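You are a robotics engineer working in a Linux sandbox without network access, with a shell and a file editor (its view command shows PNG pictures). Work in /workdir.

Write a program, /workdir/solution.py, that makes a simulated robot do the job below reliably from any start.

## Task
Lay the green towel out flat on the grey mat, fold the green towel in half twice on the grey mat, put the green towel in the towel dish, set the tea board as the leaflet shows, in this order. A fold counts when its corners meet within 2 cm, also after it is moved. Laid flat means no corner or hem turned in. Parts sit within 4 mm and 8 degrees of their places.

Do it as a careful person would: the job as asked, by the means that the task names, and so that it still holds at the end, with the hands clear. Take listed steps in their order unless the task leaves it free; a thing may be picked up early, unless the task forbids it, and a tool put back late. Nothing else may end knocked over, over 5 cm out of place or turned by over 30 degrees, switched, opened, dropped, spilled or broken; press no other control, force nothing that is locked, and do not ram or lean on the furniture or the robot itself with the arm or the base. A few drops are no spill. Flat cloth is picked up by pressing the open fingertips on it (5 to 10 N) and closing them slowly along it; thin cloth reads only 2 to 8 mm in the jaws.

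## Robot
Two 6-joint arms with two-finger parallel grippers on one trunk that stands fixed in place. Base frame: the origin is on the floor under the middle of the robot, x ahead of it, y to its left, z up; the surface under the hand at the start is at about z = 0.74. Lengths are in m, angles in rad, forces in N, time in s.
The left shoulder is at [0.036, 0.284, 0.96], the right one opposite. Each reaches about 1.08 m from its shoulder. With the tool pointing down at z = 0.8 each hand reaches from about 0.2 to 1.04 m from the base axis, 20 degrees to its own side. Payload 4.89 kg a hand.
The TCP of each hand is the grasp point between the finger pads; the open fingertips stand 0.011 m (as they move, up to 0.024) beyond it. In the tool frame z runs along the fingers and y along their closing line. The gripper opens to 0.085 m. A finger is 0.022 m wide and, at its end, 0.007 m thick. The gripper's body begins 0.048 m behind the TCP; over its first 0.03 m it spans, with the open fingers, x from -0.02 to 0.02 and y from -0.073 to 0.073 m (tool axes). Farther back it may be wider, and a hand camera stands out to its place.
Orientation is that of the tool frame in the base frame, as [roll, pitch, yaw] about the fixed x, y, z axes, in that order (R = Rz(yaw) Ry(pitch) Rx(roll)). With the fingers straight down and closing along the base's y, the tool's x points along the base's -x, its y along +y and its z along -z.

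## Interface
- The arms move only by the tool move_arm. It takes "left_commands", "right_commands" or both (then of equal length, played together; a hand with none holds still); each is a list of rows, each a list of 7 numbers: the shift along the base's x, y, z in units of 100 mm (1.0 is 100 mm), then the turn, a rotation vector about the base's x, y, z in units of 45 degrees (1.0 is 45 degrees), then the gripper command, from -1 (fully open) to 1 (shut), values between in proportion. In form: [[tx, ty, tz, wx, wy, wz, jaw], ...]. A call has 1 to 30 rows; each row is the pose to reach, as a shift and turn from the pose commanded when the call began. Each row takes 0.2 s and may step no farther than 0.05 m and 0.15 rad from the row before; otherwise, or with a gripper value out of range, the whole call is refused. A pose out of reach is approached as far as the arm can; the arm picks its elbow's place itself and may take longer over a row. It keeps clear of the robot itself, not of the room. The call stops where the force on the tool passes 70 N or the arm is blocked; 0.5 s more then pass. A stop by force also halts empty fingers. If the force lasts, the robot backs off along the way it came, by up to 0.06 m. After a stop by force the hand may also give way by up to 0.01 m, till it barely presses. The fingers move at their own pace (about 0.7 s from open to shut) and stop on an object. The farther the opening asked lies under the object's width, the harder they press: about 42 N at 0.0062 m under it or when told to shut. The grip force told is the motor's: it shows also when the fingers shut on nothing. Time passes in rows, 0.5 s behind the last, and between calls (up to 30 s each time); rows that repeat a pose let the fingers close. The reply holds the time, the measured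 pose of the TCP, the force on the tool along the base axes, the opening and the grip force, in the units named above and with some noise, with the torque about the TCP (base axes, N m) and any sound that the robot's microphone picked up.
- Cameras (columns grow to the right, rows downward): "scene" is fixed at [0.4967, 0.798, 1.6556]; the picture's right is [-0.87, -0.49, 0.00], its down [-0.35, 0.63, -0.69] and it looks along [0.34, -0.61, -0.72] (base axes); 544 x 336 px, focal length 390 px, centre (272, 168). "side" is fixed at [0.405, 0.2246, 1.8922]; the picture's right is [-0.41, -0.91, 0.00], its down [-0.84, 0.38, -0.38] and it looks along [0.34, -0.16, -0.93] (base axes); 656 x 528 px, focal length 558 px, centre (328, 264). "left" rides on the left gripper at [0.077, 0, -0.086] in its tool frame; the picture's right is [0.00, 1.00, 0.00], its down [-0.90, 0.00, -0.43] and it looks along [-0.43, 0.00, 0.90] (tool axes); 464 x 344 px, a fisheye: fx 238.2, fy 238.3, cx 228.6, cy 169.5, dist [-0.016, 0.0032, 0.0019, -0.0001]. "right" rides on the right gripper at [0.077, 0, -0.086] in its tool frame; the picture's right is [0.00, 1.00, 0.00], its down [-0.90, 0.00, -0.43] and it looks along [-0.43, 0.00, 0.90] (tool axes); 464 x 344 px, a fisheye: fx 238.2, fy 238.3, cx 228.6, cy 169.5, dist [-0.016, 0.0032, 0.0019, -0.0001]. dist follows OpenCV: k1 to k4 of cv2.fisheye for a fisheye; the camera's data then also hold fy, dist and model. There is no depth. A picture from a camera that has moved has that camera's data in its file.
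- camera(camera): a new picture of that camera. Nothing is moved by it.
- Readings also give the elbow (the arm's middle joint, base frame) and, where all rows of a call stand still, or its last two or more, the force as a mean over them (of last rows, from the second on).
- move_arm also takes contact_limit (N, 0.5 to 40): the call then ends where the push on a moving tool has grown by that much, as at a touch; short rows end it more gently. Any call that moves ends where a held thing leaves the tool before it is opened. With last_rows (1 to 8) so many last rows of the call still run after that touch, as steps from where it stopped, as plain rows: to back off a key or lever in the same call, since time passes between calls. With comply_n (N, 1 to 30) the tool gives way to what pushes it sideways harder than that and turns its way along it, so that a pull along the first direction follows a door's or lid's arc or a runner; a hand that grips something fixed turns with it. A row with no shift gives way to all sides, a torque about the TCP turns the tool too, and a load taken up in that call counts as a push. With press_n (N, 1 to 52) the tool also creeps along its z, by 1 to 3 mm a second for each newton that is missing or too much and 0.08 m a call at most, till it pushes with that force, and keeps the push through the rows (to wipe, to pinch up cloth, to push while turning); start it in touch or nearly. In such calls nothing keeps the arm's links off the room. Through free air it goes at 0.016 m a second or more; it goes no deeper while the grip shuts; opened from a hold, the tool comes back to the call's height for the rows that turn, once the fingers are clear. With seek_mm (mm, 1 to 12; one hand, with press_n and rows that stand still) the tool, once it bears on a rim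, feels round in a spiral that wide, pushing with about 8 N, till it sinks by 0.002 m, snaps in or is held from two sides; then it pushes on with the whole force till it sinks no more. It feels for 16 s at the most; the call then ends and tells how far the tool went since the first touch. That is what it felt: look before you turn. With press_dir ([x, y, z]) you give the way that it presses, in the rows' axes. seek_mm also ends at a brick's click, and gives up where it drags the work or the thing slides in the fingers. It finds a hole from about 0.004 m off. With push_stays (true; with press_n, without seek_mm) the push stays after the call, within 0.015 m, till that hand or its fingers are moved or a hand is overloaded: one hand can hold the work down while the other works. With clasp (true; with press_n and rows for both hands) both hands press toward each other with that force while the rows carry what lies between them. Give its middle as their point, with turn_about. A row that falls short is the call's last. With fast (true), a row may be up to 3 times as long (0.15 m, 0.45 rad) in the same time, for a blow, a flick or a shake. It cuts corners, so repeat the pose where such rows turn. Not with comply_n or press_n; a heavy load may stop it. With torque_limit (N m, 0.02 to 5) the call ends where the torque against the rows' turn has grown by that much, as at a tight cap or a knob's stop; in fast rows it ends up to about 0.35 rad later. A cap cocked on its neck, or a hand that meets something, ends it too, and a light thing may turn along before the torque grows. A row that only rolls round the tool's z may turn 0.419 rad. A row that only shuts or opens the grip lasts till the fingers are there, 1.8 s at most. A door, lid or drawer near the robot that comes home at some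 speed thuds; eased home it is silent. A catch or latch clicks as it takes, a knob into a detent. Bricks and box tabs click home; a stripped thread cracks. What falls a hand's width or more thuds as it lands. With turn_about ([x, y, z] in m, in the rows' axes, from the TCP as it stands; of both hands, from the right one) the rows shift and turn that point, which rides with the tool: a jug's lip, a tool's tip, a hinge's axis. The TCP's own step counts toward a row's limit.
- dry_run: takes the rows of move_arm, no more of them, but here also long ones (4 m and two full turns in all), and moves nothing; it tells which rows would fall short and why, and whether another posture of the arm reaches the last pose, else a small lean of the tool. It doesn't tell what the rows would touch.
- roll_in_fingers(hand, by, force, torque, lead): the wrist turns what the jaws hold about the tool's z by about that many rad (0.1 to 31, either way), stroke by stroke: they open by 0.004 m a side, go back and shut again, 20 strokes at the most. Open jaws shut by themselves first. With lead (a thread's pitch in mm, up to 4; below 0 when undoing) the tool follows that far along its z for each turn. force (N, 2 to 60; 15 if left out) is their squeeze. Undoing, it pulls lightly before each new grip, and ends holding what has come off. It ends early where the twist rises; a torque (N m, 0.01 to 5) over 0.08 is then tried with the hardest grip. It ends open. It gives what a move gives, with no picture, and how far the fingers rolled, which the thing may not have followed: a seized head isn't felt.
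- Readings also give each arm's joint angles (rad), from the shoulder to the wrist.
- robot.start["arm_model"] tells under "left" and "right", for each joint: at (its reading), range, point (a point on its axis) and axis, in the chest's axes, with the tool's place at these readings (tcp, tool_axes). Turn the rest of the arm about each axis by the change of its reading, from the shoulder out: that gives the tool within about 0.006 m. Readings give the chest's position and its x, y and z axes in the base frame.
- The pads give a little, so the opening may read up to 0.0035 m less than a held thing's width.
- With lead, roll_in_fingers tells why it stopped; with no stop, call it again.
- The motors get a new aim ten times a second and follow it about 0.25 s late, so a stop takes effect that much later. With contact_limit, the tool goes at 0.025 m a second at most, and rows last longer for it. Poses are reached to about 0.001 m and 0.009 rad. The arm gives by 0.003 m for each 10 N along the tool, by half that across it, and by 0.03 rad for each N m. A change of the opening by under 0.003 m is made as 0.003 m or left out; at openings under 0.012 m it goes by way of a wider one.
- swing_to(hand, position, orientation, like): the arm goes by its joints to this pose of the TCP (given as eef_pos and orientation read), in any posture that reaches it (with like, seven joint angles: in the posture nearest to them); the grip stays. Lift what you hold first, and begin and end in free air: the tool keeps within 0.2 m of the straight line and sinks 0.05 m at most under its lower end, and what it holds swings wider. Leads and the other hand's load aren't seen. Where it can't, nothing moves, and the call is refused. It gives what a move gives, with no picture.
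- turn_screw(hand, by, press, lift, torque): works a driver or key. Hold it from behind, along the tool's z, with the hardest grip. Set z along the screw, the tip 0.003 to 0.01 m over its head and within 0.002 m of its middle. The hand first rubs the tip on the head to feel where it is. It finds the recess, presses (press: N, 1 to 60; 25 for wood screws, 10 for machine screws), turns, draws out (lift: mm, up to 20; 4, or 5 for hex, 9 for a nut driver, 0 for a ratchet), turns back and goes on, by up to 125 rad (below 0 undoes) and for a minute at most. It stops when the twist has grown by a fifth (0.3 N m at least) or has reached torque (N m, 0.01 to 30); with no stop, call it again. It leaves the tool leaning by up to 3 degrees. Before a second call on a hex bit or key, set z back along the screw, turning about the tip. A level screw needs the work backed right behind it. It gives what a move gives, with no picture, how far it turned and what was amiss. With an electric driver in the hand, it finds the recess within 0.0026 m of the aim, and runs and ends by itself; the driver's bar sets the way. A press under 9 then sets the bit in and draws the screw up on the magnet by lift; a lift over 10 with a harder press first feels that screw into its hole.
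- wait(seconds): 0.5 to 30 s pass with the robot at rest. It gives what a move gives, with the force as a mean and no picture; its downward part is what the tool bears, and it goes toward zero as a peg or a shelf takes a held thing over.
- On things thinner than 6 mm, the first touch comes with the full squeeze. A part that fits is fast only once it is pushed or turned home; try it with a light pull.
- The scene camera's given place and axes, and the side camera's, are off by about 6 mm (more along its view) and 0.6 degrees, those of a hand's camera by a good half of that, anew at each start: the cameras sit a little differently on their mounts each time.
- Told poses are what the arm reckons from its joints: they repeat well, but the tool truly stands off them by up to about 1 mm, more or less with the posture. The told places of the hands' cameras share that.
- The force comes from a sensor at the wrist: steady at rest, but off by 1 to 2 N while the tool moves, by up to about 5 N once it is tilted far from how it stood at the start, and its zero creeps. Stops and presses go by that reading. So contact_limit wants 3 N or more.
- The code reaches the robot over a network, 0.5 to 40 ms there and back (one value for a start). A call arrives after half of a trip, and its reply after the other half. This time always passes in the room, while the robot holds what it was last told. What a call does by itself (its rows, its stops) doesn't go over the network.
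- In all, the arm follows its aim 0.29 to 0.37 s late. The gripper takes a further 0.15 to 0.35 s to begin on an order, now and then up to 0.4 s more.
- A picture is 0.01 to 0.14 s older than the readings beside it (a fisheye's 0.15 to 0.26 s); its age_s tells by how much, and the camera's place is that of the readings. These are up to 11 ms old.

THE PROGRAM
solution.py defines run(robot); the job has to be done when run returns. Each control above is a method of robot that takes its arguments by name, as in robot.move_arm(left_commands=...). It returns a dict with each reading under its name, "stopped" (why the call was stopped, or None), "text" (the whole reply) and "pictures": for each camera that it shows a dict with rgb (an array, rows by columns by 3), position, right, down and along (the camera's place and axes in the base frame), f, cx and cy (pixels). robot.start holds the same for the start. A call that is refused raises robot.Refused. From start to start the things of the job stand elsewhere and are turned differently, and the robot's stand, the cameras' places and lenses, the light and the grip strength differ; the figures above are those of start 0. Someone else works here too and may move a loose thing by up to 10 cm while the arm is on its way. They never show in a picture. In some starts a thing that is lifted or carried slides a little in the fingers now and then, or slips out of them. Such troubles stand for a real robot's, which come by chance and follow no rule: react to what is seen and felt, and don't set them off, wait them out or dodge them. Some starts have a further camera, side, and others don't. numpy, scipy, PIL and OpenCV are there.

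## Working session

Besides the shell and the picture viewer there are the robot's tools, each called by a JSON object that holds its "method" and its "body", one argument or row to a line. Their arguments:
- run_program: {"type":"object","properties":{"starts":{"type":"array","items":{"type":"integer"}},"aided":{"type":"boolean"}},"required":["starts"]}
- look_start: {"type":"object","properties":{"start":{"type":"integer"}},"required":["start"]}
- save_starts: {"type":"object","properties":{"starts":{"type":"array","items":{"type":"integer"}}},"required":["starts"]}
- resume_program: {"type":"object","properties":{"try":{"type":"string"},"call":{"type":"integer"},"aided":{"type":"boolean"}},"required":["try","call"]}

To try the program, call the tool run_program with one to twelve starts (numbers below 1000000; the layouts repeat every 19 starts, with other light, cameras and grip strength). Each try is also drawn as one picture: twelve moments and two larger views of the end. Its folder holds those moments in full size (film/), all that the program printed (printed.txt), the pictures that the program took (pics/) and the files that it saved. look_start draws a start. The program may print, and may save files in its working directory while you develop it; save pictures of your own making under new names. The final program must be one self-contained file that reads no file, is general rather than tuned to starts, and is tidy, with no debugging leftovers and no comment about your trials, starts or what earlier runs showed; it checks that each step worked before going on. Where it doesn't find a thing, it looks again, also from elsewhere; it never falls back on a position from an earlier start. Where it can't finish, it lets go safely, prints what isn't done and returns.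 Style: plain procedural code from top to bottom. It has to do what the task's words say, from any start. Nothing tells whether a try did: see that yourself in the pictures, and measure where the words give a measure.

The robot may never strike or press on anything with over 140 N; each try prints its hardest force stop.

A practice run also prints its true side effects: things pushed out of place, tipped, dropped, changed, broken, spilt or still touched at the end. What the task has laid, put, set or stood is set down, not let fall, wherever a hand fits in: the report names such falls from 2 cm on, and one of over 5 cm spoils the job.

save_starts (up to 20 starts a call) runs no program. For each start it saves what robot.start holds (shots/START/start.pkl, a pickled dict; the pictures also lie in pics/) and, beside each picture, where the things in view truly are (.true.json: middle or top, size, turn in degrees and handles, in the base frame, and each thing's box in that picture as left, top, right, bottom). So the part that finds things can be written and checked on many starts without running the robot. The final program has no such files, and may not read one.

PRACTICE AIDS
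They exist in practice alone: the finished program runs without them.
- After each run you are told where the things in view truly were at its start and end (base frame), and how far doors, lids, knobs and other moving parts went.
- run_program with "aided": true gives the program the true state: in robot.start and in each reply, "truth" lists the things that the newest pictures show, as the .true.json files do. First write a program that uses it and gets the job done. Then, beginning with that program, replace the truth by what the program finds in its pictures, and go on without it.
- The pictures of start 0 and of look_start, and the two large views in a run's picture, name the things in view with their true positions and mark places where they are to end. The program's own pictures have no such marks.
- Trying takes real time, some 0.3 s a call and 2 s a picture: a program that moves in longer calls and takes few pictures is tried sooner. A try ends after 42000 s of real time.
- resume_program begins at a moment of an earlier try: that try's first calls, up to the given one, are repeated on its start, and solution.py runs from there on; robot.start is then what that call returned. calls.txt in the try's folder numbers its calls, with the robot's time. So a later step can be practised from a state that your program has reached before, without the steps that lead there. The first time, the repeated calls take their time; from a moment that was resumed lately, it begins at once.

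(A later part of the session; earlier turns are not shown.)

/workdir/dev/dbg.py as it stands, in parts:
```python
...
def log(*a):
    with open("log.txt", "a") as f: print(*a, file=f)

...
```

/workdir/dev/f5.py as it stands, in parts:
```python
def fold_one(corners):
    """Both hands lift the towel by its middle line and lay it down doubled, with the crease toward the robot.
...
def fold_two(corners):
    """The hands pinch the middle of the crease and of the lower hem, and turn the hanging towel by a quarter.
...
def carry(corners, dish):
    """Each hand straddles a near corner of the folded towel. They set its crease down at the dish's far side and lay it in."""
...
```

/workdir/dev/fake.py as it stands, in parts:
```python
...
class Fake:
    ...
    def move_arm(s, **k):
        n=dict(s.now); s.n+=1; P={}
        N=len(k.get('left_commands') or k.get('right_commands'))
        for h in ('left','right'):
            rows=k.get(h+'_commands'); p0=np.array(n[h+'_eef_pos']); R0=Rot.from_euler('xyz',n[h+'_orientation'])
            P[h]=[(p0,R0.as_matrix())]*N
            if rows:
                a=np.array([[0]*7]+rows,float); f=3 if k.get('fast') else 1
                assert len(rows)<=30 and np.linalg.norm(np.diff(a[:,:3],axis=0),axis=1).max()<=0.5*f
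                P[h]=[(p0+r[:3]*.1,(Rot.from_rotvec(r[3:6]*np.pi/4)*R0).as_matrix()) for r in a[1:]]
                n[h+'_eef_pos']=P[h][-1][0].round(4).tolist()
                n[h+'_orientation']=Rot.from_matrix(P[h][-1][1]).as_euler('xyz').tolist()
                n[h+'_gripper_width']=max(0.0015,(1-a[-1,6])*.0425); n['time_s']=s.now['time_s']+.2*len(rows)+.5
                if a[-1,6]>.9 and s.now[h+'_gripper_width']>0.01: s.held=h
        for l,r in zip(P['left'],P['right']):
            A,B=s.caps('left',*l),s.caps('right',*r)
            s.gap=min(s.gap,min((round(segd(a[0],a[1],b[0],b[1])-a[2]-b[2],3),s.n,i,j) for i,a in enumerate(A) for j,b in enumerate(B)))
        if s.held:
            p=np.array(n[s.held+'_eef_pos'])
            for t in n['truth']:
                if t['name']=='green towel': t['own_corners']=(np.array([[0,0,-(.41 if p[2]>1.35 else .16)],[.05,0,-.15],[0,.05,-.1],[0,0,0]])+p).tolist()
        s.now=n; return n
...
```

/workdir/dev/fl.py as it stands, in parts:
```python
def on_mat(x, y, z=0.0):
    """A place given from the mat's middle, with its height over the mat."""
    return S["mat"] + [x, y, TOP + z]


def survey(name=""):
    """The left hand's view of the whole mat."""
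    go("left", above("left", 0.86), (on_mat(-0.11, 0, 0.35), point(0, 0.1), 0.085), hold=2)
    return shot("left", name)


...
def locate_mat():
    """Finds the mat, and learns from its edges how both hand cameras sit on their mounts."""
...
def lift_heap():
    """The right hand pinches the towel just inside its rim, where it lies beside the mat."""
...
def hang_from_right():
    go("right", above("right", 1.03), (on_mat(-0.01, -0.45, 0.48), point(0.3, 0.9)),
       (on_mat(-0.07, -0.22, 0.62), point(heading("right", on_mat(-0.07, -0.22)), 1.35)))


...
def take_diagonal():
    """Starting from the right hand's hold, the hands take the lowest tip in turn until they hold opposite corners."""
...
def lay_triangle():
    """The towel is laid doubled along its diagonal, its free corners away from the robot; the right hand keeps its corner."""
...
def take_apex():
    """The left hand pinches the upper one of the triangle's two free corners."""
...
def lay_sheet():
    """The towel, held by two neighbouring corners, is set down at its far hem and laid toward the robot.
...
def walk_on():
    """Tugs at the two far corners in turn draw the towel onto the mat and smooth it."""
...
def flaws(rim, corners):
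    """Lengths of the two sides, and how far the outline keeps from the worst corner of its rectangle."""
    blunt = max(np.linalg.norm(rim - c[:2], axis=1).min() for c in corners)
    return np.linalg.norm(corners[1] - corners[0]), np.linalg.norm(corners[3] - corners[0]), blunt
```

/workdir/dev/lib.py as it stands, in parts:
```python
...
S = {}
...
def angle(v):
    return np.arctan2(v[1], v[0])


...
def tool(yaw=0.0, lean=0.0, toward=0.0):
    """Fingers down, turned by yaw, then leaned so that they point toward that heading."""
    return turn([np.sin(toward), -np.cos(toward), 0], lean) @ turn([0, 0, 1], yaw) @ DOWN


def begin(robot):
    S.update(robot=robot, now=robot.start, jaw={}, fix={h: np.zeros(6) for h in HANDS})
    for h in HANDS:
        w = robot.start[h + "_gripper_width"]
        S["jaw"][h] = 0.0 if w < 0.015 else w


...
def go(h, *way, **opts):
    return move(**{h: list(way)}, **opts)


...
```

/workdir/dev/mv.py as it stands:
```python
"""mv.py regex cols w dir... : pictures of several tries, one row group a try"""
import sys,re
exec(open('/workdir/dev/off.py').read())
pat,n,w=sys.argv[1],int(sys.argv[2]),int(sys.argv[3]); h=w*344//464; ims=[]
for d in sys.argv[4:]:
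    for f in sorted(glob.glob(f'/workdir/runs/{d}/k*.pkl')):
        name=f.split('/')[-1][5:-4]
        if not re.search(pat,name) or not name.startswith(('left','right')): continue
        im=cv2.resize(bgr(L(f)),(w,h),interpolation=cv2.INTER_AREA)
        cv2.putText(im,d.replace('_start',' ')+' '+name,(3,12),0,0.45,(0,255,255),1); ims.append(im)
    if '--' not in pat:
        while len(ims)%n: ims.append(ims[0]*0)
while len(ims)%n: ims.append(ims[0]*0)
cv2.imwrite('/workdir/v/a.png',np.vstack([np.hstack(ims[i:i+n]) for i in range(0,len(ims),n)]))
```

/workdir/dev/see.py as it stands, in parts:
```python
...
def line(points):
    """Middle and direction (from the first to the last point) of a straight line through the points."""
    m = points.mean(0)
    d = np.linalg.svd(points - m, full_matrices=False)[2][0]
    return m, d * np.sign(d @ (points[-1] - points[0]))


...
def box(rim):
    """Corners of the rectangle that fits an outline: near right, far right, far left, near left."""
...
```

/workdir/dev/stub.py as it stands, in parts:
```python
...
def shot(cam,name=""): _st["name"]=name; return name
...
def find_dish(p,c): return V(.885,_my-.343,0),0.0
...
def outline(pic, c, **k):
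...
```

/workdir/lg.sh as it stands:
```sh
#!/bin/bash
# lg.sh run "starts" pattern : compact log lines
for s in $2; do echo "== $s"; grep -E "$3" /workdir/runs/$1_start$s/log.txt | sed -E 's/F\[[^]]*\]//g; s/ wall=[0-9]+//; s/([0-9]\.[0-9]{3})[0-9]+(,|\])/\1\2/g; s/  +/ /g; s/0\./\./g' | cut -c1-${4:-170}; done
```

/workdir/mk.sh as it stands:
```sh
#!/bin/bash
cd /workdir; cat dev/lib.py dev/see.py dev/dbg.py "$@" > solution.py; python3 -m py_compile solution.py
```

```bash
cd /workdir && python3 - <<'E'
s=open('dev/fake.py').read()
s=s.replace("        if s.held:\n","""        if s.gap[0]<0.012 and s.gap[1]==s.n:
            import traceback; print('   gap',s.gap,[f.line[:50] for f in traceback.extract_stack()[2:-2]][:2],np.round(l[0],3),np.round(r[0],3))
        if s.gap[0]<0.012: s.gap=(9,)
        if s.held:\n""")
open('dev/fake.py','w').write(s)
E
python3 dev/fake.py 0 7 | cut -c1-260
```

```text
   gap (np.float64(-0.01), 160, 4, 3) ['stand({h: grip(h, ends[h], np.cross(UP, inward[h])', 'move(**{h: [aim(h, 0.08), aim(h, 0.025)] for h in '] [0.635 0.327 0.777] [0.645 0.209 0.775]
0 ok 366 gap [0.035, 170.0, 4.0, 4.0] spare {'left': [0.017, 170.0], 'right': [0.008, 9.0]}
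   gap (np.float64(-0.01), 160, 4, 3) ['stand({h: grip(h, ends[h], np.cross(UP, inward[h])', 'move(**{h: [aim(h, 0.08), aim(h, 0.025)] for h in '] [0.635 0.427 0.777] [0.645 0.309 0.775]
7 ok 367 gap [0.035, 171.0, 4.0, 4.0] spare {'left': [0.017, 170.0], 'right': [0.001, 10.0]}
```

```bash
cd /workdir && cat > dev/e11.py <<'E'

def run(robot):
    begin(robot)
    try:
        locate_mat()
        lift_heap()
        hang_from_right()
        take_diagonal()
        lay_triangle()
        take_apex()
        lay_sheet()
        rim = walk_on()
        c = box(rim)
        a, b, blunt = flaws(rim, c)
        log("FLAT %.3f %.3f blunt %.3f" % (a, b, blunt), (c.mean(0) - S["mat"]).round(3), angle(c[1] - c[0]).round(2))
        if min(a, b) < 0.295 or blunt > 0.025: return
        fold_one(c)
        rim = outline(survey("one"), S["mat"]); c = box(rim); log("ONE", np.round(flaws(rim, c), 3), c[:, :2].round(3).tolist())
        fold_two(c)
        go("left", (on_mat(0, -0.3, 0.28), tool(0, 0.3, -0.2)), hold=2)
        dish = find_dish(shot("left", "dishlook"), on_mat(0.05, -0.3))[0]
        rim = outline(survey("two"), S["mat"]); c = box(rim); log("TWO", np.round(flaws(rim, c), 3))
        if max(flaws(rim, c)) > 0.19: return
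        carry(c, dish)
    except Trouble as e:
        log("TROUBLE", e); print("trouble", e)
E
./mk.sh dev/fl.py dev/f5.py dev/e11.py && python3 dev/fake.py 0 1 6 7 9 | cut -c1-260
```

```text
0 ok 366 gap [0.021, 141.0, 1.0, 3.0] spare {'left': [0.017, 170.0], 'right': [0.008, 9.0]}
   gap (np.float64(0.008), 131, 0, 3) ['stand(jobs, 0.04)', 'move(**{h: [aim(h, 0.08), aim(h, 0.025)] for h in '] [0.78  0.383 0.791] [0.603 0.383 0.79 ]
1 ok 368 gap [0.029, 141.0, 1.0, 3.0] spare {'left': [0.017, 170.0], 'right': [0.007, 21.0]}
   gap (np.float64(0.01), 42, 4, 2) ['catch_lowest("left", -0.3, 2.0)', 'go(h, (lifted(top, 1.14) - 0.16 * flat(head + swin'] [0.604 0.008 1.14 ] [0.74  0.03  1.321]
6 ok 367 gap [0.029, 43.0, 4.0, 2.0] spare {'left': [0.011, 104.0], 'right': [0.017, 9.0]}
7 ok 367 gap [0.035, 171.0, 4.0, 4.0] spare {'left': [0.017, 170.0], 'right': [0.001, 10.0]}
9 ok 366 gap [0.012, 131.0, 0.0, 3.0] spare {'left': [0.018, 171.0], 'right': [0.005, 21.0]}
```

{"method": "run_program", "body": {
  "starts": [0,1,3,4,6,7,9,12,13,16],
  "aided": true
}}

```text
start 0: the program ran to its end; ended at 61 s after 31 calls; force stops 0; side effects: none; picture: runs/061_start0/film.png
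truly, at the start (base frame, m): green towel middle [0.973, -0.197, 0.758], its own corners [[0.983, -0.15, 0.741], [1.053, -0.249, 0.766], [0.984, -0.303, 0.741], [0.864, -0.089, 0.741]], 32% lying open; grey mat top [0.81, 0.37, 0.741], turned -90.0 degrees; towel dish top [0.885, 0.027, 0.744], turned -90.0 degrees; tea board middle [0.643, 0.024, 0.75], turned 92.0 degrees; clay teapot middle [0.761, -0.162, 0.766], turned -94.0 degrees; tea strainer middle [0.716, -0.289, 0.759], turned -172.0 degrees; teapot lid middle [0.779, -0.257, 0.756], turned -94.0 degrees; tasting cup middle [0.653, -0.111, 0.757], turned 87.0 degrees; tasting cup middle [0.642, -0.185, 0.757], turned -84.0 degrees; tasting cup middle [0.64, -0.26, 0.757], turned -64.0 degrees; leaflet middle [0.57, -0.447, 0.873], turned 0.0 degrees; brown sugar jar middle [0.605, -0.605, 0.807], turned 0.0 degrees; syrup stand middle [0.77, -0.65, 0.764], turned 0.0 degrees; pump collar middle [0.495, -0.63, 0.755], turned 0.0 degrees; honey jar middle [0.935, -0.605, 0.807], turned 0.0 degrees
truly, at the end (base frame, m): green towel middle [0.787, 0.127, 0.76], its own corners [[0.721, 0.103, 0.747], [0.897, 0.146, 0.744], [0.712, 0.065, 0.741], [0.745, 0.103, 0.742]], 27% lying open; grey mat top [0.81, 0.37, 0.741], turned -90.0 degrees; towel dish top [0.885, 0.027, 0.744], turned -90.0 degrees; tea board middle [0.643, 0.024, 0.75], turned 92.0 degrees; clay teapot middle [0.761, -0.162, 0.766], turned -94.0 degrees; tea strainer middle [0.716, -0.289, 0.759], turned -172.0 degrees; teapot lid middle [0.779, -0.257, 0.756], turned -94.0 degrees; tasting cup middle [0.653, -0.111, 0.757], turned 87.0 degrees; tasting cup middle [0.642, -0.185, 0.757], turned -84.0 degrees; tasting cup middle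 [0.64, -0.26, 0.757], turned -64.0 degrees
trouble the towel fell

start 1: the program ran to its end; ended at 279 s after 133 calls; force stops 0; side effects: none; picture: runs/061_start1/film.png
truly, at the start (base frame, m): green towel middle [0.935, -0.209, 0.76], its own corners [[0.973, -0.142, 0.741], [1.008, -0.274, 0.741], [0.902, -0.201, 0.791], [0.902, -0.085, 0.741]], 28% lying open; grey mat top [0.81, 0.37, 0.741], turned -90.0 degrees; towel dish top [0.885, 0.027, 0.744], turned -90.0 degrees; tea board middle [0.672, 0.113, 0.751], turned 94.0 degrees; clay teapot middle [0.734, -0.101, 0.766], turned -88.0 degrees; tea strainer middle [0.711, -0.262, 0.759], turned -79.0 degrees; teapot lid middle [0.781, -0.259, 0.756], turned -95.0 degrees; tasting cup middle [0.64, -0.066, 0.757], turned 58.0 degrees; tasting cup middle [0.653, -0.192, 0.757], turned -93.0 degrees; tasting cup middle [0.624, -0.267, 0.757], turned 140.0 degrees; leaflet middle [0.57, -0.447, 0.873], turned 0.0 degrees; brown sugar jar middle [0.605, -0.605, 0.807], turned 0.0 degrees; syrup stand middle [0.77, -0.65, 0.764], turned 0.0 degrees; honey jar middle [0.935, -0.605, 0.807], turned 0.0 degrees; pump collar middle [0.495, -0.63, 0.755], turned 0.0 degrees
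truly, at the end (base frame, m): green towel middle [0.7, 0.382, 0.743], its own corners [[0.787, 0.232, 0.742], [0.757, 0.544, 0.756], [0.77, 0.537, 0.742], [0.771, 0.223, 0.742]], 50% lying open; grey mat top [0.81, 0.37, 0.741], turned -90.0 degrees; towel dish top [0.885, 0.027, 0.744], turned -90.0 degrees; tea board middle [0.672, 0.113, 0.751], turned 94.0 degrees; clay teapot middle [0.734, -0.101, 0.766], turned -88.0 degrees; tea strainer middle [0.711, -0.262, 0.759], turned -79.0 degrees; teapot lid middle [0.781, -0.259, 0.756], turned -95.0 degrees; tasting cup middle [0.64, -0.066, 0.757], turned 58.0 degrees; tasting cup middle [0.653, -0.192, 0.757], turned -93.0 degrees; tasting cup middle [0.624, -0.267, 0.757], turned 140.0 degrees; red staff t-shirt middle [0.787, 0.693, 0.786], its own corners (two of the hem, then the upper outer ends) [[0.829, 0.792, 0.742], [0.811, 0.76, 0.741], [0.747, 0.79, 0.77], [0.761, 0.79, 0.744]], the middle of its top edge [0.765, 0.635, 0.818], 12% lying open; towel dish middle [0.885, 0.027, 0.75], turned -90.0 degrees
trouble an arm fell short

start 3: the program ran to its end; ended at 257 s after 120 calls; force stops 0; side effects: none; picture: runs/061_start3/film.png
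truly, at the start (base frame, m): green towel middle [0.945, -0.203, 0.764], its own corners [[0.981, -0.145, 0.762], [1.006, -0.266, 0.741], [0.917, -0.206, 0.796], [0.934, -0.113, 0.741]], 25% lying open; grey mat top [0.81, 0.37, 0.741], turned -90.0 degrees; towel dish top [0.885, 0.027, 0.744], turned -90.0 degrees; tea board middle [0.668, 0.039, 0.75], turned -86.0 degrees; clay teapot middle [0.71, -0.15, 0.766], turned -102.0 degrees; tea strainer middle [0.72, -0.275, 0.759], turned 125.0 degrees; teapot lid middle [0.804, -0.28, 0.756], turned -96.0 degrees; tasting cup middle [0.625, -0.101, 0.757], turned -92.0 degrees; tasting cup middle [0.619, -0.171, 0.757], turned -87.0 degrees; tasting cup middle [0.635, -0.269, 0.757], turned -79.0 degrees; leaflet middle [0.57, -0.447, 0.873], turned 0.0 degrees; brown sugar jar middle [0.605, -0.605, 0.807], turned 0.0 degrees; towel dish middle [0.885, 0.027, 0.75], turned -90.0 degrees; syrup stand middle [0.77, -0.65, 0.764], turned 0.0 degrees; honey jar middle [0.935, -0.605, 0.807], turned 0.0 degrees; pump collar middle [0.495, -0.63, 0.755], turned 0.0 degrees
truly, at the end (base frame, m): green towel middle [0.693, 0.333, 0.743], its own corners [[0.764, 0.492, 0.745], [0.773, 0.488, 0.747], [0.767, 0.173, 0.742], [0.752, 0.186, 0.753]], 52% lying open; grey mat top [0.81, 0.37, 0.741], turned -90.0 degrees; towel dish top [0.885, 0.027, 0.744], turned -90.0 degrees; tea board middle [0.668, 0.039, 0.75], turned -86.0 degrees; clay teapot middle [0.71, -0.15, 0.766], turned -102.0 degrees; tea strainer middle [0.72, -0.275, 0.759], turned 125.0 degrees; teapot lid middle [0.804, -0.28, 0.756], turned -96.0 degrees; tasting cup middle [0.625, -0.101, 0.757], turned -92.0 degrees; tasting cup middle [0.619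, -0.171, 0.757], turned -87.0 degrees; tasting cup middle [0.635, -0.269, 0.757], turned -79.0 degrees; towel dish middle [0.885, 0.027, 0.75], turned -90.0 degrees; red staff t-shirt middle [0.787, 0.693, 0.786], its own corners (two of the hem, then the upper outer ends) [[0.829, 0.792, 0.742], [0.811, 0.76, 0.741], [0.747, 0.79, 0.77], [0.761, 0.79, 0.744]], the middle of its top edge [0.765, 0.635, 0.818], 12% lying open
trouble an arm fell short

start 4: the program ran to its end; ended at 261 s after 126 calls; force stops 0; side effects: none; picture: runs/061_start4/film.png
truly, at the start (base frame, m): green towel middle [0.939, -0.207, 0.761], its own corners [[0.978, -0.145, 0.741], [1.016, -0.274, 0.741], [0.872, -0.194, 0.767], [0.874, -0.116, 0.741]], 26% lying open; grey mat top [0.81, 0.37, 0.741], turned -90.0 degrees; towel dish top [0.885, 0.027, 0.744], turned -90.0 degrees; tea board middle [0.676, 0.118, 0.751], turned -179.0 degrees; clay teapot middle [0.705, -0.164, 0.766], turned -89.0 degrees; tea strainer middle [0.696, -0.266, 0.759], turned -53.0 degrees; teapot lid middle [0.778, -0.276, 0.756], turned -174.0 degrees; tasting cup middle [0.666, -0.065, 0.757], turned -114.0 degrees; tasting cup middle [0.618, -0.191, 0.757], turned -73.0 degrees; tasting cup middle [0.618, -0.295, 0.757], turned -125.0 degrees; pump barrel middle [0.436, -0.755, 0.814], turned 0.0 degrees; pump collar middle [0.495, -0.63, 0.755], turned 0.0 degrees; brown sugar jar middle [0.605, -0.605, 0.807], turned 0.0 degrees; pump plunger middle [0.548, -0.755, 0.785], turned 0.0 degrees; leaflet middle [0.57, -0.446, 0.873], turned 0.0 degrees; parts drainer middle [0.52, -0.755, 0.764], turned 0.0 degrees
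truly, at the end (base frame, m): green towel middle [0.693, 0.362, 0.743], its own corners [[0.758, 0.521, 0.748], [0.771, 0.52, 0.742], [0.769, 0.203, 0.742], [0.765, 0.206, 0.746]], 50% lying open; grey mat top [0.81, 0.37, 0.741], turned -90.0 degrees; towel dish top [0.885, 0.027, 0.744], turned -90.0 degrees; tea board middle [0.676, 0.118, 0.751], turned -179.0 degrees; clay teapot middle [0.705, -0.164, 0.766], turned -89.0 degrees; tea strainer middle [0.696, -0.266, 0.759], turned -53.0 degrees; teapot lid middle [0.778, -0.276, 0.756], turned -174.0 degrees; tasting cup middle [0.666, -0.065, 0.757], turned -114.0 degrees; tasting cup middle [0.618, -0.191, 0.757], turned -73.0 degrees; tasting cup middle [0.618, -0.295, 0.757], turned -125.0 degrees; red staff t-shirt middle [0.786, 0.694, 0.786], its own corners (two of the hem, then the upper outer ends) [[0.829, 0.792, 0.742], [0.811, 0.76, 0.741], [0.747, 0.79, 0.77], [0.761, 0.79, 0.744]], the middle of its top edge [0.764, 0.635, 0.818], 12% lying open; towel dish middle [0.885, 0.027, 0.75], turned -90.0 degrees
trouble stopped in row 7 (left hand): the arm was blocked (arm near the other arm); the commanded pose is now the measured one

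start 6: the program ran to its end; ended at 210 s after 106 calls; force stops 0; side effects: none; picture: runs/061_start6/film.png
truly, at the start (base frame, m): green towel middle [0.919, -0.318, 0.76], its own corners [[0.963, -0.247, 0.741], [0.989, -0.376, 0.741], [0.889, -0.307, 0.781], [0.885, -0.214, 0.741]], 26% lying open; grey mat top [0.81, 0.27, 0.741], turned -90.0 degrees; towel dish top [0.885, -0.073, 0.744], turned -90.0 degrees; tea board middle [0.666, -0.048, 0.75], turned -106.0 degrees; clay teapot middle [0.742, -0.265, 0.766], turned -26.0 degrees; tea strainer middle [0.716, -0.382, 0.759], turned -162.0 degrees; teapot lid middle [0.785, -0.356, 0.756], turned -94.0 degrees; tasting cup middle [0.634, -0.205, 0.757], turned -9.0 degrees; tasting cup middle [0.625, -0.331, 0.757], turned -89.0 degrees; tasting cup middle [0.627, -0.394, 0.757], turned -4.0 degrees; leaflet middle [0.57, -0.546, 0.873], turned 0.0 degrees; brown sugar jar middle [0.605, -0.705, 0.807], turned 0.0 degrees; towel dish middle [0.885, -0.073, 0.75], turned -90.0 degrees
truly, at the end (base frame, m): green towel middle [0.788, 0.2, 0.744], its own corners [[0.944, 0.351, 0.742], [0.628, 0.33, 0.744], [0.634, 0.069, 0.742], [0.868, 0.076, 0.742]], 78% lying open; grey mat top [0.81, 0.27, 0.741], turned -90.0 degrees; towel dish top [0.885, -0.073, 0.744], turned -90.0 degrees; tea board middle [0.666, -0.048, 0.75], turned -106.0 degrees; clay teapot middle [0.742, -0.265, 0.766], turned -26.0 degrees; tea strainer middle [0.716, -0.382, 0.759], turned -162.0 degrees; teapot lid middle [0.785, -0.356, 0.756], turned -94.0 degrees; tasting cup middle [0.634, -0.205, 0.757], turned -9.0 degrees; tasting cup middle [0.625, -0.331, 0.757], turned -89.0 degrees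; tasting cup middle [0.627, -0.394, 0.757], turned -4.0 degrees; towel dish middle [0.885, -0.073, 0.75], turned -90.0 degrees; red staff t-shirt middle [0.786, 0.594, 0.786], its own corners (two of the hem, then the upper outer ends) [[0.829, 0.692, 0.742], [0.811, 0.66, 0.741], [0.747, 0.69, 0.77], [0.761, 0.69, 0.744]], the middle of its top edge [0.764, 0.535, 0.818], 12% lying open

start 7: the program ran to its end; ended at 274 s after 133 calls; force stops 0; side effects: none; picture: runs/061_start7/film.png
truly, at the start (base frame, m): green towel middle [0.939, -0.115, 0.761], its own corners [[0.97, -0.043, 0.741], [1.022, -0.169, 0.741], [0.902, -0.136, 0.789], [0.889, -0.007, 0.741]], 31% lying open; grey mat top [0.81, 0.47, 0.741], turned -90.0 degrees; towel dish top [0.885, 0.127, 0.744], turned -90.0 degrees; tea board middle [0.656, 0.155, 0.75], turned -98.0 degrees; clay teapot middle [0.738, -0.051, 0.766], turned -70.0 degrees; tea strainer middle [0.709, -0.165, 0.759], turned -95.0 degrees; teapot lid middle [0.771, -0.174, 0.756], turned -93.0 degrees; tasting cup middle [0.645, 0.01, 0.757], turned -102.0 degrees; tasting cup middle [0.617, -0.105, 0.757], turned 25.0 degrees; tasting cup middle [0.64, -0.188, 0.757], turned 108.0 degrees; leaflet middle [0.57, -0.347, 0.873], turned 0.0 degrees; brown sugar jar middle [0.605, -0.505, 0.807], turned 0.0 degrees; towel dish middle [0.885, 0.127, 0.75], turned -90.0 degrees; syrup stand middle [0.77, -0.55, 0.764], turned 0.0 degrees
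truly, at the end (base frame, m): green towel middle [0.701, 0.434, 0.743], its own corners [[0.779, 0.278, 0.743], [0.764, 0.594, 0.747], [0.773, 0.59, 0.742], [0.775, 0.275, 0.743]], 51% lying open; grey mat top [0.81, 0.47, 0.741], turned -90.0 degrees; towel dish top [0.885, 0.127, 0.744], turned -90.0 degrees; tea board middle [0.656, 0.155, 0.75], turned -98.0 degrees; clay teapot middle [0.738, -0.051, 0.766], turned -70.0 degrees; tea strainer middle [0.709, -0.165, 0.759], turned -95.0 degrees; teapot lid middle [0.771, -0.174, 0.756], turned -93.0 degrees; tasting cup middle [0.645, 0.01, 0.757], turned -102.0 degrees; tasting cup middle [0.617, -0.105, 0.757], turned 25.0 degrees; tasting cup middle [0.64, -0.188, 0.757], turned 108.0 degrees; towel dish middle [0.885, 0.127, 0.75], turned -90.0 degrees; red staff t-shirt middle [0.787, 0.793, 0.786], its own corners (two of the hem, then the upper outer ends) [[0.829, 0.892, 0.742], [0.811, 0.86, 0.741], [0.747, 0.89, 0.77], [0.761, 0.89, 0.744]], the middle of its top edge [0.765, 0.735, 0.818], 12% lying open
trouble an arm fell short

start 9: the program ran to its end; ended at 284 s after 135 calls; force stops 0; side effects: none; picture: runs/061_start9/film.png
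truly, at the start (base frame, m): green towel middle [0.942, -0.167, 0.76], its own corners [[0.982, -0.095, 0.741], [1.015, -0.229, 0.741], [0.896, -0.156, 0.774], [0.918, -0.053, 0.741]], 31% lying open; grey mat top [0.81, 0.42, 0.741], turned -90.0 degrees; towel dish top [0.885, 0.077, 0.744], turned -90.0 degrees; tea board middle [0.673, 0.078, 0.75], turned -86.0 degrees; clay teapot middle [0.71, -0.089, 0.766], turned -94.0 degrees; tea strainer middle [0.78, -0.117, 0.759], turned -93.0 degrees; teapot lid middle [0.772, -0.206, 0.756], turned -91.0 degrees; tasting cup middle [0.613, -0.057, 0.757], turned -89.0 degrees; tasting cup middle [0.621, -0.156, 0.757], turned -79.0 degrees; tasting cup middle [0.632, -0.249, 0.757], turned -26.0 degrees; leaflet middle [0.57, -0.397, 0.873], turned 0.0 degrees; towel dish middle [0.885, 0.077, 0.75], turned -90.0 degrees; brown sugar jar middle [0.605, -0.555, 0.807], turned 0.0 degrees
truly, at the end (base frame, m): green towel middle [0.697, 0.382, 0.744], its own corners [[0.761, 0.543, 0.743], [0.762, 0.538, 0.742], [0.772, 0.222, 0.742], [0.768, 0.225, 0.744]], 52% lying open; grey mat top [0.81, 0.42, 0.741], turned -90.0 degrees; towel dish top [0.885, 0.077, 0.744], turned -90.0 degrees; tea board middle [0.673, 0.078, 0.75], turned -86.0 degrees; clay teapot middle [0.71, -0.089, 0.766], turned -94.0 degrees; tea strainer middle [0.78, -0.117, 0.759], turned -93.0 degrees; teapot lid middle [0.772, -0.206, 0.756], turned -91.0 degrees; tasting cup middle [0.613, -0.057, 0.757], turned -89.0 degrees; tasting cup middle [0.621, -0.156, 0.757], turned -79.0 degrees; tasting cup middle [0.632, -0.249, 0.757], turned -26.0 degrees; towel dish middle [0.885, 0.077, 0.75], turned -90.0 degrees; red staff t-shirt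 middle [0.787, 0.743, 0.786], its own corners (two of the hem, then the upper outer ends) [[0.829, 0.842, 0.742], [0.811, 0.81, 0.741], [0.747, 0.84, 0.77], [0.761, 0.84, 0.744]], the middle of its top edge [0.765, 0.685, 0.818], 12% lying open
trouble an arm fell short

start 12: the program ran to its end; ended at 285 s after 134 calls; force stops 0; side effects: none; picture: runs/061_start12/film.png
truly, at the start (base frame, m): green towel middle [0.932, -0.106, 0.761], its own corners [[0.981, -0.043, 0.741], [1.011, -0.173, 0.743], [0.91, -0.126, 0.792], [0.903, 0.003, 0.742]], 30% lying open; grey mat top [0.81, 0.47, 0.741], turned -90.0 degrees; towel dish top [0.885, 0.127, 0.744], turned -90.0 degrees; tea board middle [0.666, 0.113, 0.75], turned -93.0 degrees; clay teapot middle [0.733, -0.051, 0.766], turned -96.0 degrees; tea strainer middle [0.716, -0.174, 0.759], turned 15.0 degrees; teapot lid middle [0.794, -0.188, 0.756], turned -88.0 degrees; tasting cup middle [0.625, -0.02, 0.757], turned 85.0 degrees; tasting cup middle [0.649, -0.096, 0.757], turned -89.0 degrees; tasting cup middle [0.629, -0.174, 0.757], turned -87.0 degrees; leaflet middle [0.57, -0.347, 0.873], turned 0.0 degrees; brown sugar jar middle [0.605, -0.505, 0.807], turned 0.0 degrees; towel dish middle [0.885, 0.127, 0.75], turned -90.0 degrees; syrup stand middle [0.77, -0.55, 0.764], turned 0.0 degrees; honey jar middle [0.935, -0.505, 0.807], turned 0.0 degrees
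truly, at the end (base frame, m): green towel middle [0.694, 0.42, 0.743], its own corners [[0.76, 0.261, 0.748], [0.764, 0.577, 0.744], [0.772, 0.576, 0.742], [0.769, 0.261, 0.745]], 52% lying open; grey mat top [0.81, 0.47, 0.741], turned -90.0 degrees; towel dish top [0.885, 0.127, 0.744], turned -90.0 degrees; tea board middle [0.666, 0.113, 0.75], turned -93.0 degrees; clay teapot middle [0.733, -0.051, 0.766], turned -96.0 degrees; tea strainer middle [0.716, -0.174, 0.759], turned 15.0 degrees; teapot lid middle [0.794, -0.188, 0.756], turned -88.0 degrees; tasting cup middle [0.625, -0.02, 0.757], turned 85.0 degrees; tasting cup middle [0.649, -0.096, 0.757], turned -89.0 degrees; tasting cup middle [0.629, -0.174, 0.757], turned -87.0 degrees; towel dish middle [0.885, 0.127, 0.75], turned -90.0 degrees; red staff t-shirt middle [0.787, 0.793, 0.786], its own corners (two of the hem, then the upper outer ends) [[0.829, 0.892, 0.742], [0.811, 0.86, 0.741], [0.747, 0.89, 0.77], [0.761, 0.89, 0.744]], the middle of its top edge [0.765, 0.735, 0.818], 12% lying open
trouble an arm fell short

start 13: the program ran to its end; ended at 267 s after 130 calls; force stops 0; side effects: none; picture: runs/061_start13/film.png
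truly, at the start (base frame, m): green towel middle [0.919, -0.218, 0.76], its own corners [[0.963, -0.148, 0.741], [0.989, -0.276, 0.741], [0.889, -0.207, 0.781], [0.885, -0.114, 0.741]], 26% lying open; grey mat top [0.81, 0.37, 0.741], turned -90.0 degrees; towel dish top [0.885, 0.027, 0.744], turned -90.0 degrees; tea board middle [0.661, 0.048, 0.75], turned -90.0 degrees; clay teapot middle [0.718, -0.145, 0.766], turned -89.0 degrees; tea strainer middle [0.703, -0.285, 0.759], turned 113.0 degrees; teapot lid middle [0.796, -0.277, 0.756], turned -92.0 degrees; tasting cup middle [0.638, -0.139, 0.757], turned -81.0 degrees; tasting cup middle [0.641, -0.209, 0.757], turned -88.0 degrees; tasting cup middle [0.635, -0.282, 0.757], turned 4.0 degrees; leaflet middle [0.57, -0.447, 0.873], turned 0.0 degrees; towel dish middle [0.885, 0.027, 0.75], turned -90.0 degrees; brown sugar jar middle [0.605, -0.605, 0.807], turned 0.0 degrees
truly, at the end (base frame, m): green towel middle [0.699, 0.335, 0.743], its own corners [[0.783, 0.182, 0.744], [0.76, 0.497, 0.743], [0.772, 0.491, 0.742], [0.773, 0.177, 0.742]], 51% lying open; grey mat top [0.81, 0.37, 0.741], turned -90.0 degrees; towel dish top [0.885, 0.027, 0.744], turned -90.0 degrees; tea board middle [0.661, 0.048, 0.75], turned -90.0 degrees; clay teapot middle [0.718, -0.145, 0.766], turned -89.0 degrees; tea strainer middle [0.703, -0.285, 0.759], turned 113.0 degrees; teapot lid middle [0.795, -0.277, 0.756], turned -91.0 degrees; tasting cup middle [0.638, -0.139, 0.757], turned -81.0 degrees; tasting cup middle [0.641, -0.209, 0.757], turned -88.0 degrees; tasting cup middle [0.635, -0.282, 0.757], turned 4.0 degrees; towel dish middle [0.885, 0.027, 0.75], turned -90.0 degrees; red staff t-shirt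 middle [0.787, 0.693, 0.786], its own corners (two of the hem, then the upper outer ends) [[0.829, 0.792, 0.742], [0.811, 0.76, 0.741], [0.747, 0.79, 0.77], [0.761, 0.79, 0.744]], the middle of its top edge [0.765, 0.635, 0.818], 12% lying open
trouble an arm fell short

start 16: the program ran to its end; ended at 298 s after 146 calls; force stops 0; side effects: none; picture: runs/061_start16/film.png
truly, at the start (base frame, m): green towel middle [0.944, -0.288, 0.76], its own corners [[0.99, -0.205, 0.741], [1.004, -0.342, 0.744], [0.908, -0.29, 0.789], [0.9, -0.186, 0.741]], 29% lying open; grey mat top [0.81, 0.32, 0.741], turned -90.0 degrees; towel dish top [0.885, -0.023, 0.744], turned -90.0 degrees; tea board middle [0.688, 0.002, 0.75], turned -93.0 degrees; clay teapot middle [0.716, -0.183, 0.766], turned -94.0 degrees; tea strainer middle [0.699, -0.319, 0.759], turned -74.0 degrees; teapot lid middle [0.81, -0.329, 0.756], turned -80.0 degrees; tasting cup middle [0.637, -0.153, 0.757], turned -106.0 degrees; tasting cup middle [0.618, -0.231, 0.757], turned 135.0 degrees; tasting cup middle [0.626, -0.334, 0.757], turned -95.0 degrees; leaflet middle [0.57, -0.496, 0.873], turned 0.0 degrees; brown sugar jar middle [0.605, -0.655, 0.807], turned 0.0 degrees; pump collar middle [0.495, -0.68, 0.755], turned 0.0 degrees; syrup stand middle [0.77, -0.7, 0.764], turned 0.0 degrees; towel dish middle [0.885, -0.023, 0.75], turned -90.0 degrees
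truly, at the end (base frame, m): green towel middle [0.672, 0.175, 0.748], its own corners [[0.618, 0.28, 0.744], [0.556, 0.15, 0.736], [0.549, 0.104, 0.739], [0.625, 0.29, 0.742]], 35% lying open; grey mat top [0.81, 0.32, 0.741], turned -90.0 degrees; towel dish top [0.885, -0.023, 0.744], turned -90.0 degrees; tea board middle [0.688, 0.002, 0.75], turned -93.0 degrees; clay teapot middle [0.716, -0.183, 0.766], turned -94.0 degrees; tea strainer middle [0.699, -0.319, 0.759], turned -74.0 degrees; teapot lid middle [0.81, -0.329, 0.756], turned -80.0 degrees; tasting cup middle [0.637, -0.153, 0.757], turned -106.0 degrees; tasting cup middle [0.618, -0.231, 0.757], turned 135.0 degrees; tasting cup middle [0.626, -0.334, 0.757], turned -95.0 degrees; towel dish middle [0.885, -0.023, 0.75], turned -90.0 degrees
```

```bash
cd /workdir && ./lg.sh 061 "1 3 7 16" 'STOPPED|TROUBLE' 420; ./lg.sh 061 "0" 'heap |share|RESULT|flicker' 130 | grep -v towel;  ./lg.sh 061 "1 3 4 7 9 12 13 16" 'towel (hung|placed|pressed|one|two) ' 200 | sed 's/towel //; s/open [^ ]* own//; s/ k[0-9]*$//; s/top.*//' | grep -v hung
```

```text
== 1
STOPPED t=278.6 | l [.799, .387, .843] w=.0547 | r [.566, .229, .891] w=.0467 left hand out of reach, approached as far as the arm can: row 6 (row 6: the arm would meet the other arm; short by .005 m and .017 rad) right hand out of reach, approached as far as the arm can: row 6 (row 6: the arm would meet the other arm; short by .026 m and .052 rad)
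TROUBLE an arm fell short
== 3
STOPPED t=256.7 | l [.800, .331, .843] w=.0455 | r [.596, .258, .872] w=.0421 left hand out of reach, approached as far as the arm can: row 7 (row 7: the arm would meet the other arm; short by .006 m and .035 rad) right hand out of reach, approached as far as the arm can: row 7 (row 7: the arm would meet the other arm; short by .037 m and .087 rad)
TROUBLE an arm fell short
== 7
STOPPED t=274.0 | l [.797, .434, .843] w=.0568 | r [.565, .293, .888] w=.0472 left hand out of reach, approached as far as the arm can: row 5 (row 5: the arm would meet the other arm; short by .004 m and .017 rad)
TROUBLE an arm fell short
== 16
== 0
heap [ .87794941 -.1393914 .741 ] .05220153254455269
heap [ .88294941 -.1353914 .741 ] .006403124237432941
 share r -.44 F5.5 rise.0 z.7434 lean.15
RESULT {'r': .0016}
flicker t=51.8 stopped in row 1 (right hand): the held thing left the tool; | l [.525, .491, 1.122] w=.0851 | r [.739, .148, 1.360
== 1
 placed  [[.773, .225, .743], [.771, .538, .756], [.772, .537, .742], [.771, .223, .742]] 
 pressed  [[.783, .228, .745], [.768, .537, .756], [.77, .537, .742], [.771, .223, .742]] 
 one  [[.787, .232, .742], [.757, .544, .756], [.77, .537, .742], [.771, .223, .742]] 
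== 3
 placed  [[.774, .492, .747], [.773, .489, .744], [.767, .173, .742], [.761, .187, .753]] 
 pressed  [[.773, .491, .747], [.773, .488, .745], [.767, .173, .742], [.761, .187, .753]] 
 one  [[.764, .492, .745], [.773, .488, .747], [.767, .173, .742], [.752, .186, .753]] 
== 4
 placed  [[.769, .52, .748], [.771, .52, .742], [.769, .203, .742], [.773, .207, .745]] 
 pressed  [[.769, .519, .747], [.771, .52, .742], [.769, .203, .742], [.773, .207, .745]] 
 one  [[.758, .521, .748], [.771, .52, .742], [.769, .203, .742], [.765, .206, .746]] 
== 7
 placed  [[.776, .274, .744], [.775, .589, .747], [.773, .59, .742], [.776, .275, .742]] 
 pressed  [[.776, .274, .744], [.775, .589, .747], [.773, .59, .742], [.775, .275, .742]] 
 one  [[.779, .278, .743], [.764, .594, .747], [.773, .59, .742], [.775, .275, .743]] 
== 9
 placed  [[.772, .543, .743], [.768, .538, .742], [.772, .222, .742], [.776, .225, .743]] 
 pressed  [[.769, .543, .743], [.766, .538, .742], [.772, .222, .742], [.776, .225, .743]] 
 one  [[.761, .543, .743], [.762, .538, .742], [.772, .222, .742], [.768, .225, .744]] 
== 12
 placed  [[.772, .261, .748], [.775, .575, .743], [.772, .576, .742], [.772, .262, .742]] 
 pressed  [[.771, .262, .748], [.775, .575, .743], [.772, .576, .742], [.772, .262, .743]] 
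 one  [[.76, .261, .748], [.764, .577, .744], [.772, .576, .742], [.769, .261, .745]] 
== 13
 placed  [[.773, .177, .744], [.774, .492, .744], [.773, .491, .742], [.773, .177, .742]] 
 pressed  [[.781, .179, .744], [.771, .492, .744], [.772, .491, .742], [.773, .177, .742]] 
 one  [[.783, .182, .744], [.76, .497, .743], [.772, .491, .742], [.773, .177, .742]] 
== 16
 placed  [[.775, .443, .744], [.773, .44, .742], [.771, .126, .742], [.774, .127, .747]] 
 pressed  [[.775, .443, .744], [.773, .44, .742], [.771, .126, .742], [.775, .127, .747]] 
 one  [[.765, .448, .743], [.773, .44, .742], [.771, .126, .742], [.778, .13, .747]] 
 placed  [[.617, .28, .744], [.554, .152, .735], [.548, .105, .737], [.624, .291, .742]] 
 two  [[.618, .28, .744], [.556, .15, .736], [.549, .104, .739], [.625, .29, .742]] 
```

```bash
cd /workdir && rm -f v/a.png; python3 dev/mv.py '_(one|margin)' 4 400 061_start1 061_start3 061_start4 061_start7 061_start9 061_start12 061_start13 061_start16 2>&1 | tail -1; python3 - <<'E'
import cv2,numpy as np
a=cv2.imread('/workdir/v/a.png'); h=a.shape[0]//8; a=a[:,:800]; cv2.imwrite('/workdir/v/a.png',np.hstack([a[:4*h],a[4*h:]]))
E
```

```text
(no output)
```

View /workdir/v/a.png

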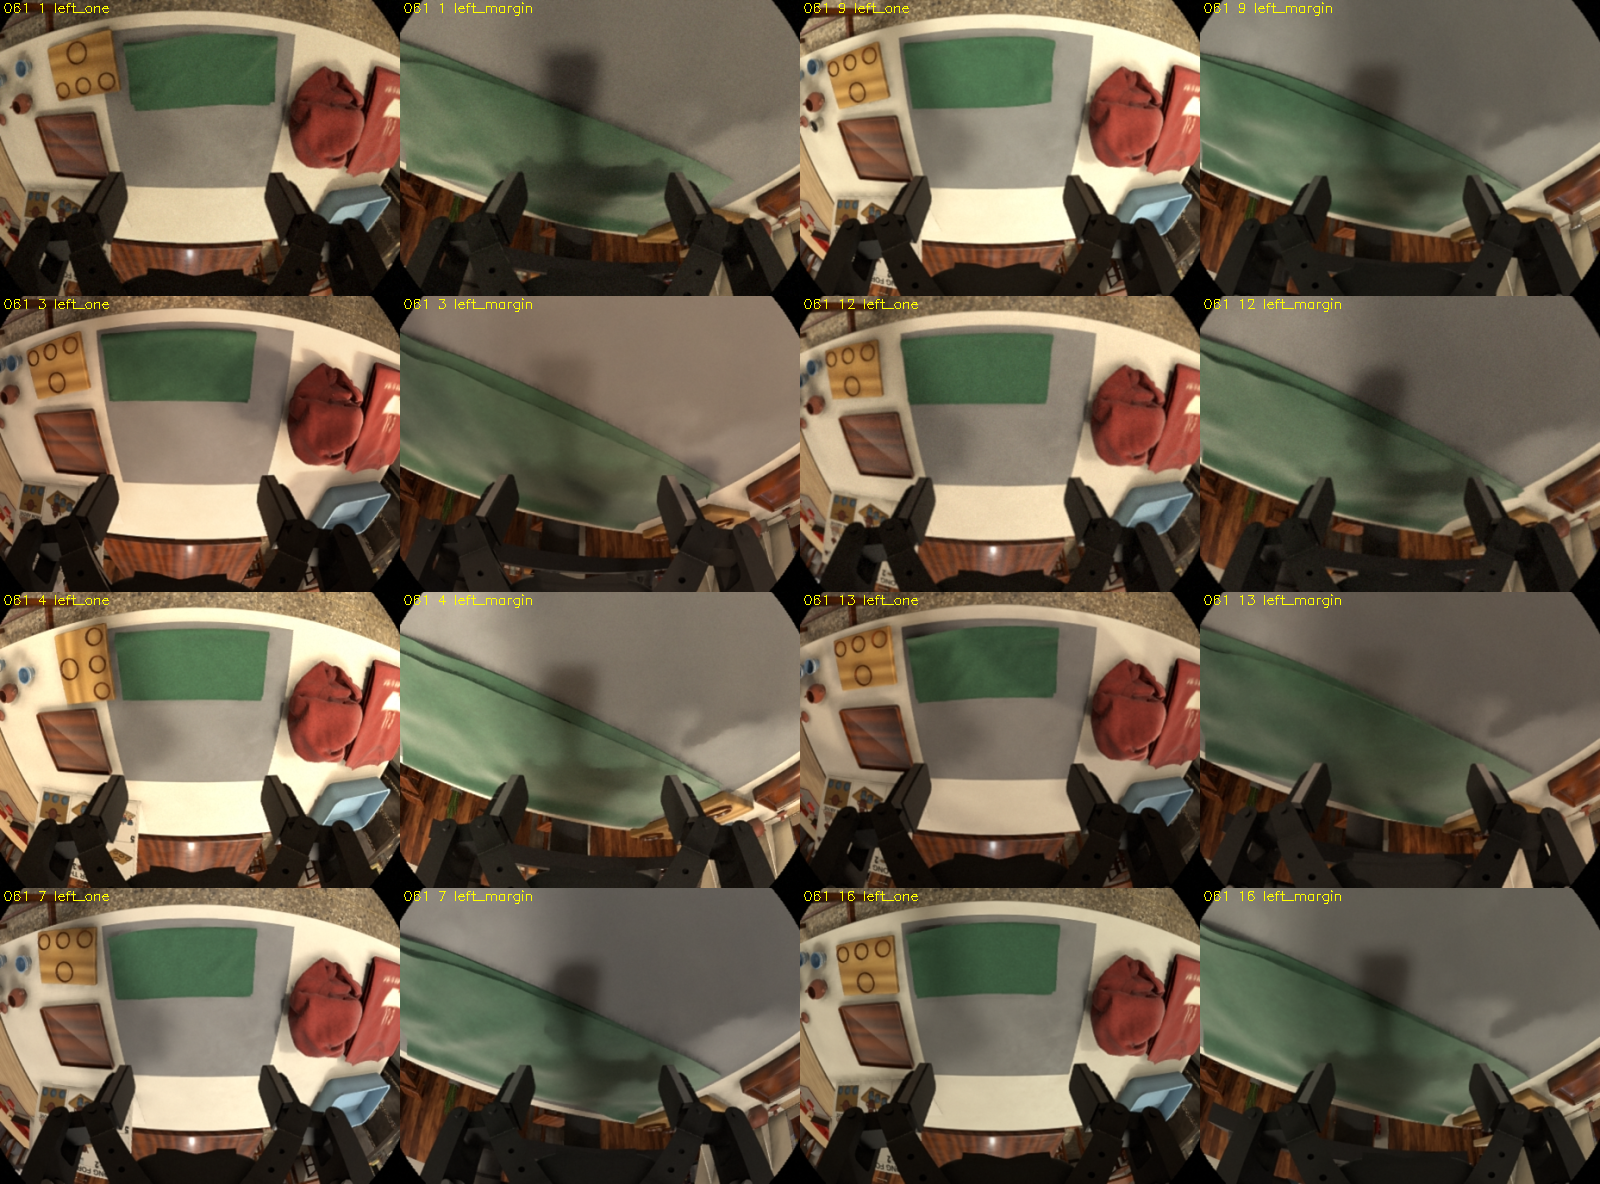

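```bash
cd /workdir && ls runs/061_start1/film runs/061_start1/pics | tail -8; rm -f v/a.png; python3 - <<'E'
import cv2,numpy as np
a=cv2.imread('/workdir/runs/061_start3/film.png'); print(a.shape); h=a.shape[0]
cv2.imwrite('/workdir/v/a.png',a[int(h*0.58):])
E
./lg.sh 061 "16" 'share|RESULT|hem|towel (stood|lifted|hung)|flicker' 170 | tail -12; tail -3 runs/061_start3/calls.txt
```

```text
153_left.json
153_left.png
158_left.json
158_left.png
161_left.json
161_left.png
163_left.json
163_left.png
(1000, 1280, 3)
 share l -.63 F5.9 rise.3 z.7427 lean.00 r .15 F7.5 rise-.2 z.7458 lean.16
 share l .12 F5.9 rise.6 z.7427 lean.01 r .28 F5.9 rise-.3 z.7458 lean.16
RESULT {'l': .002, 'r': .0023}
 towel hung open .1 own [[.846, .441, .765], [.834, .436, .767], [.852, .138, .776], [.888, .153, .781]] top .933 spread .303 k24
 towel hem open .52 own [[.765, .448, .743], [.773, .44, .742], [.771, .126, .742], [.778, .13, .747]] top .759 spread .322 k29
 hem [.7765 .2862 . ] -.0016
 share l -.79 F5.7 rise.0 z.7476 lean.51 r -.01 F5.9 rise.0 z.7445 lean.00
 share l -.48 F6.1 rise.5 z.7473 lean.50 r -.55 F6.8 rise.0 z.7444 lean.00
 towel stood open .53 own [[.765, .448, .743], [.773, .44, .742], [.771, .126, .742], [.778, .13, .747]] top .759 spread .322 k30
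RESULT {'l': .002, 'r': .0023}
 towel lifted open .47 own [[.77, .423, .746], [.769, .437, .742], [.763, .131, .742], [.773, .148, .745]] top .785 spread .306 k31
 towel hung open .14 own [[.508, .281, .699], [.481, .141, .628], [.494, .106, .624], [.533, .283, .703]] top .858 spread .198 k32
118 253.8 s move_arm
119 253.8 s camera
120 256.7 s move_arm
```

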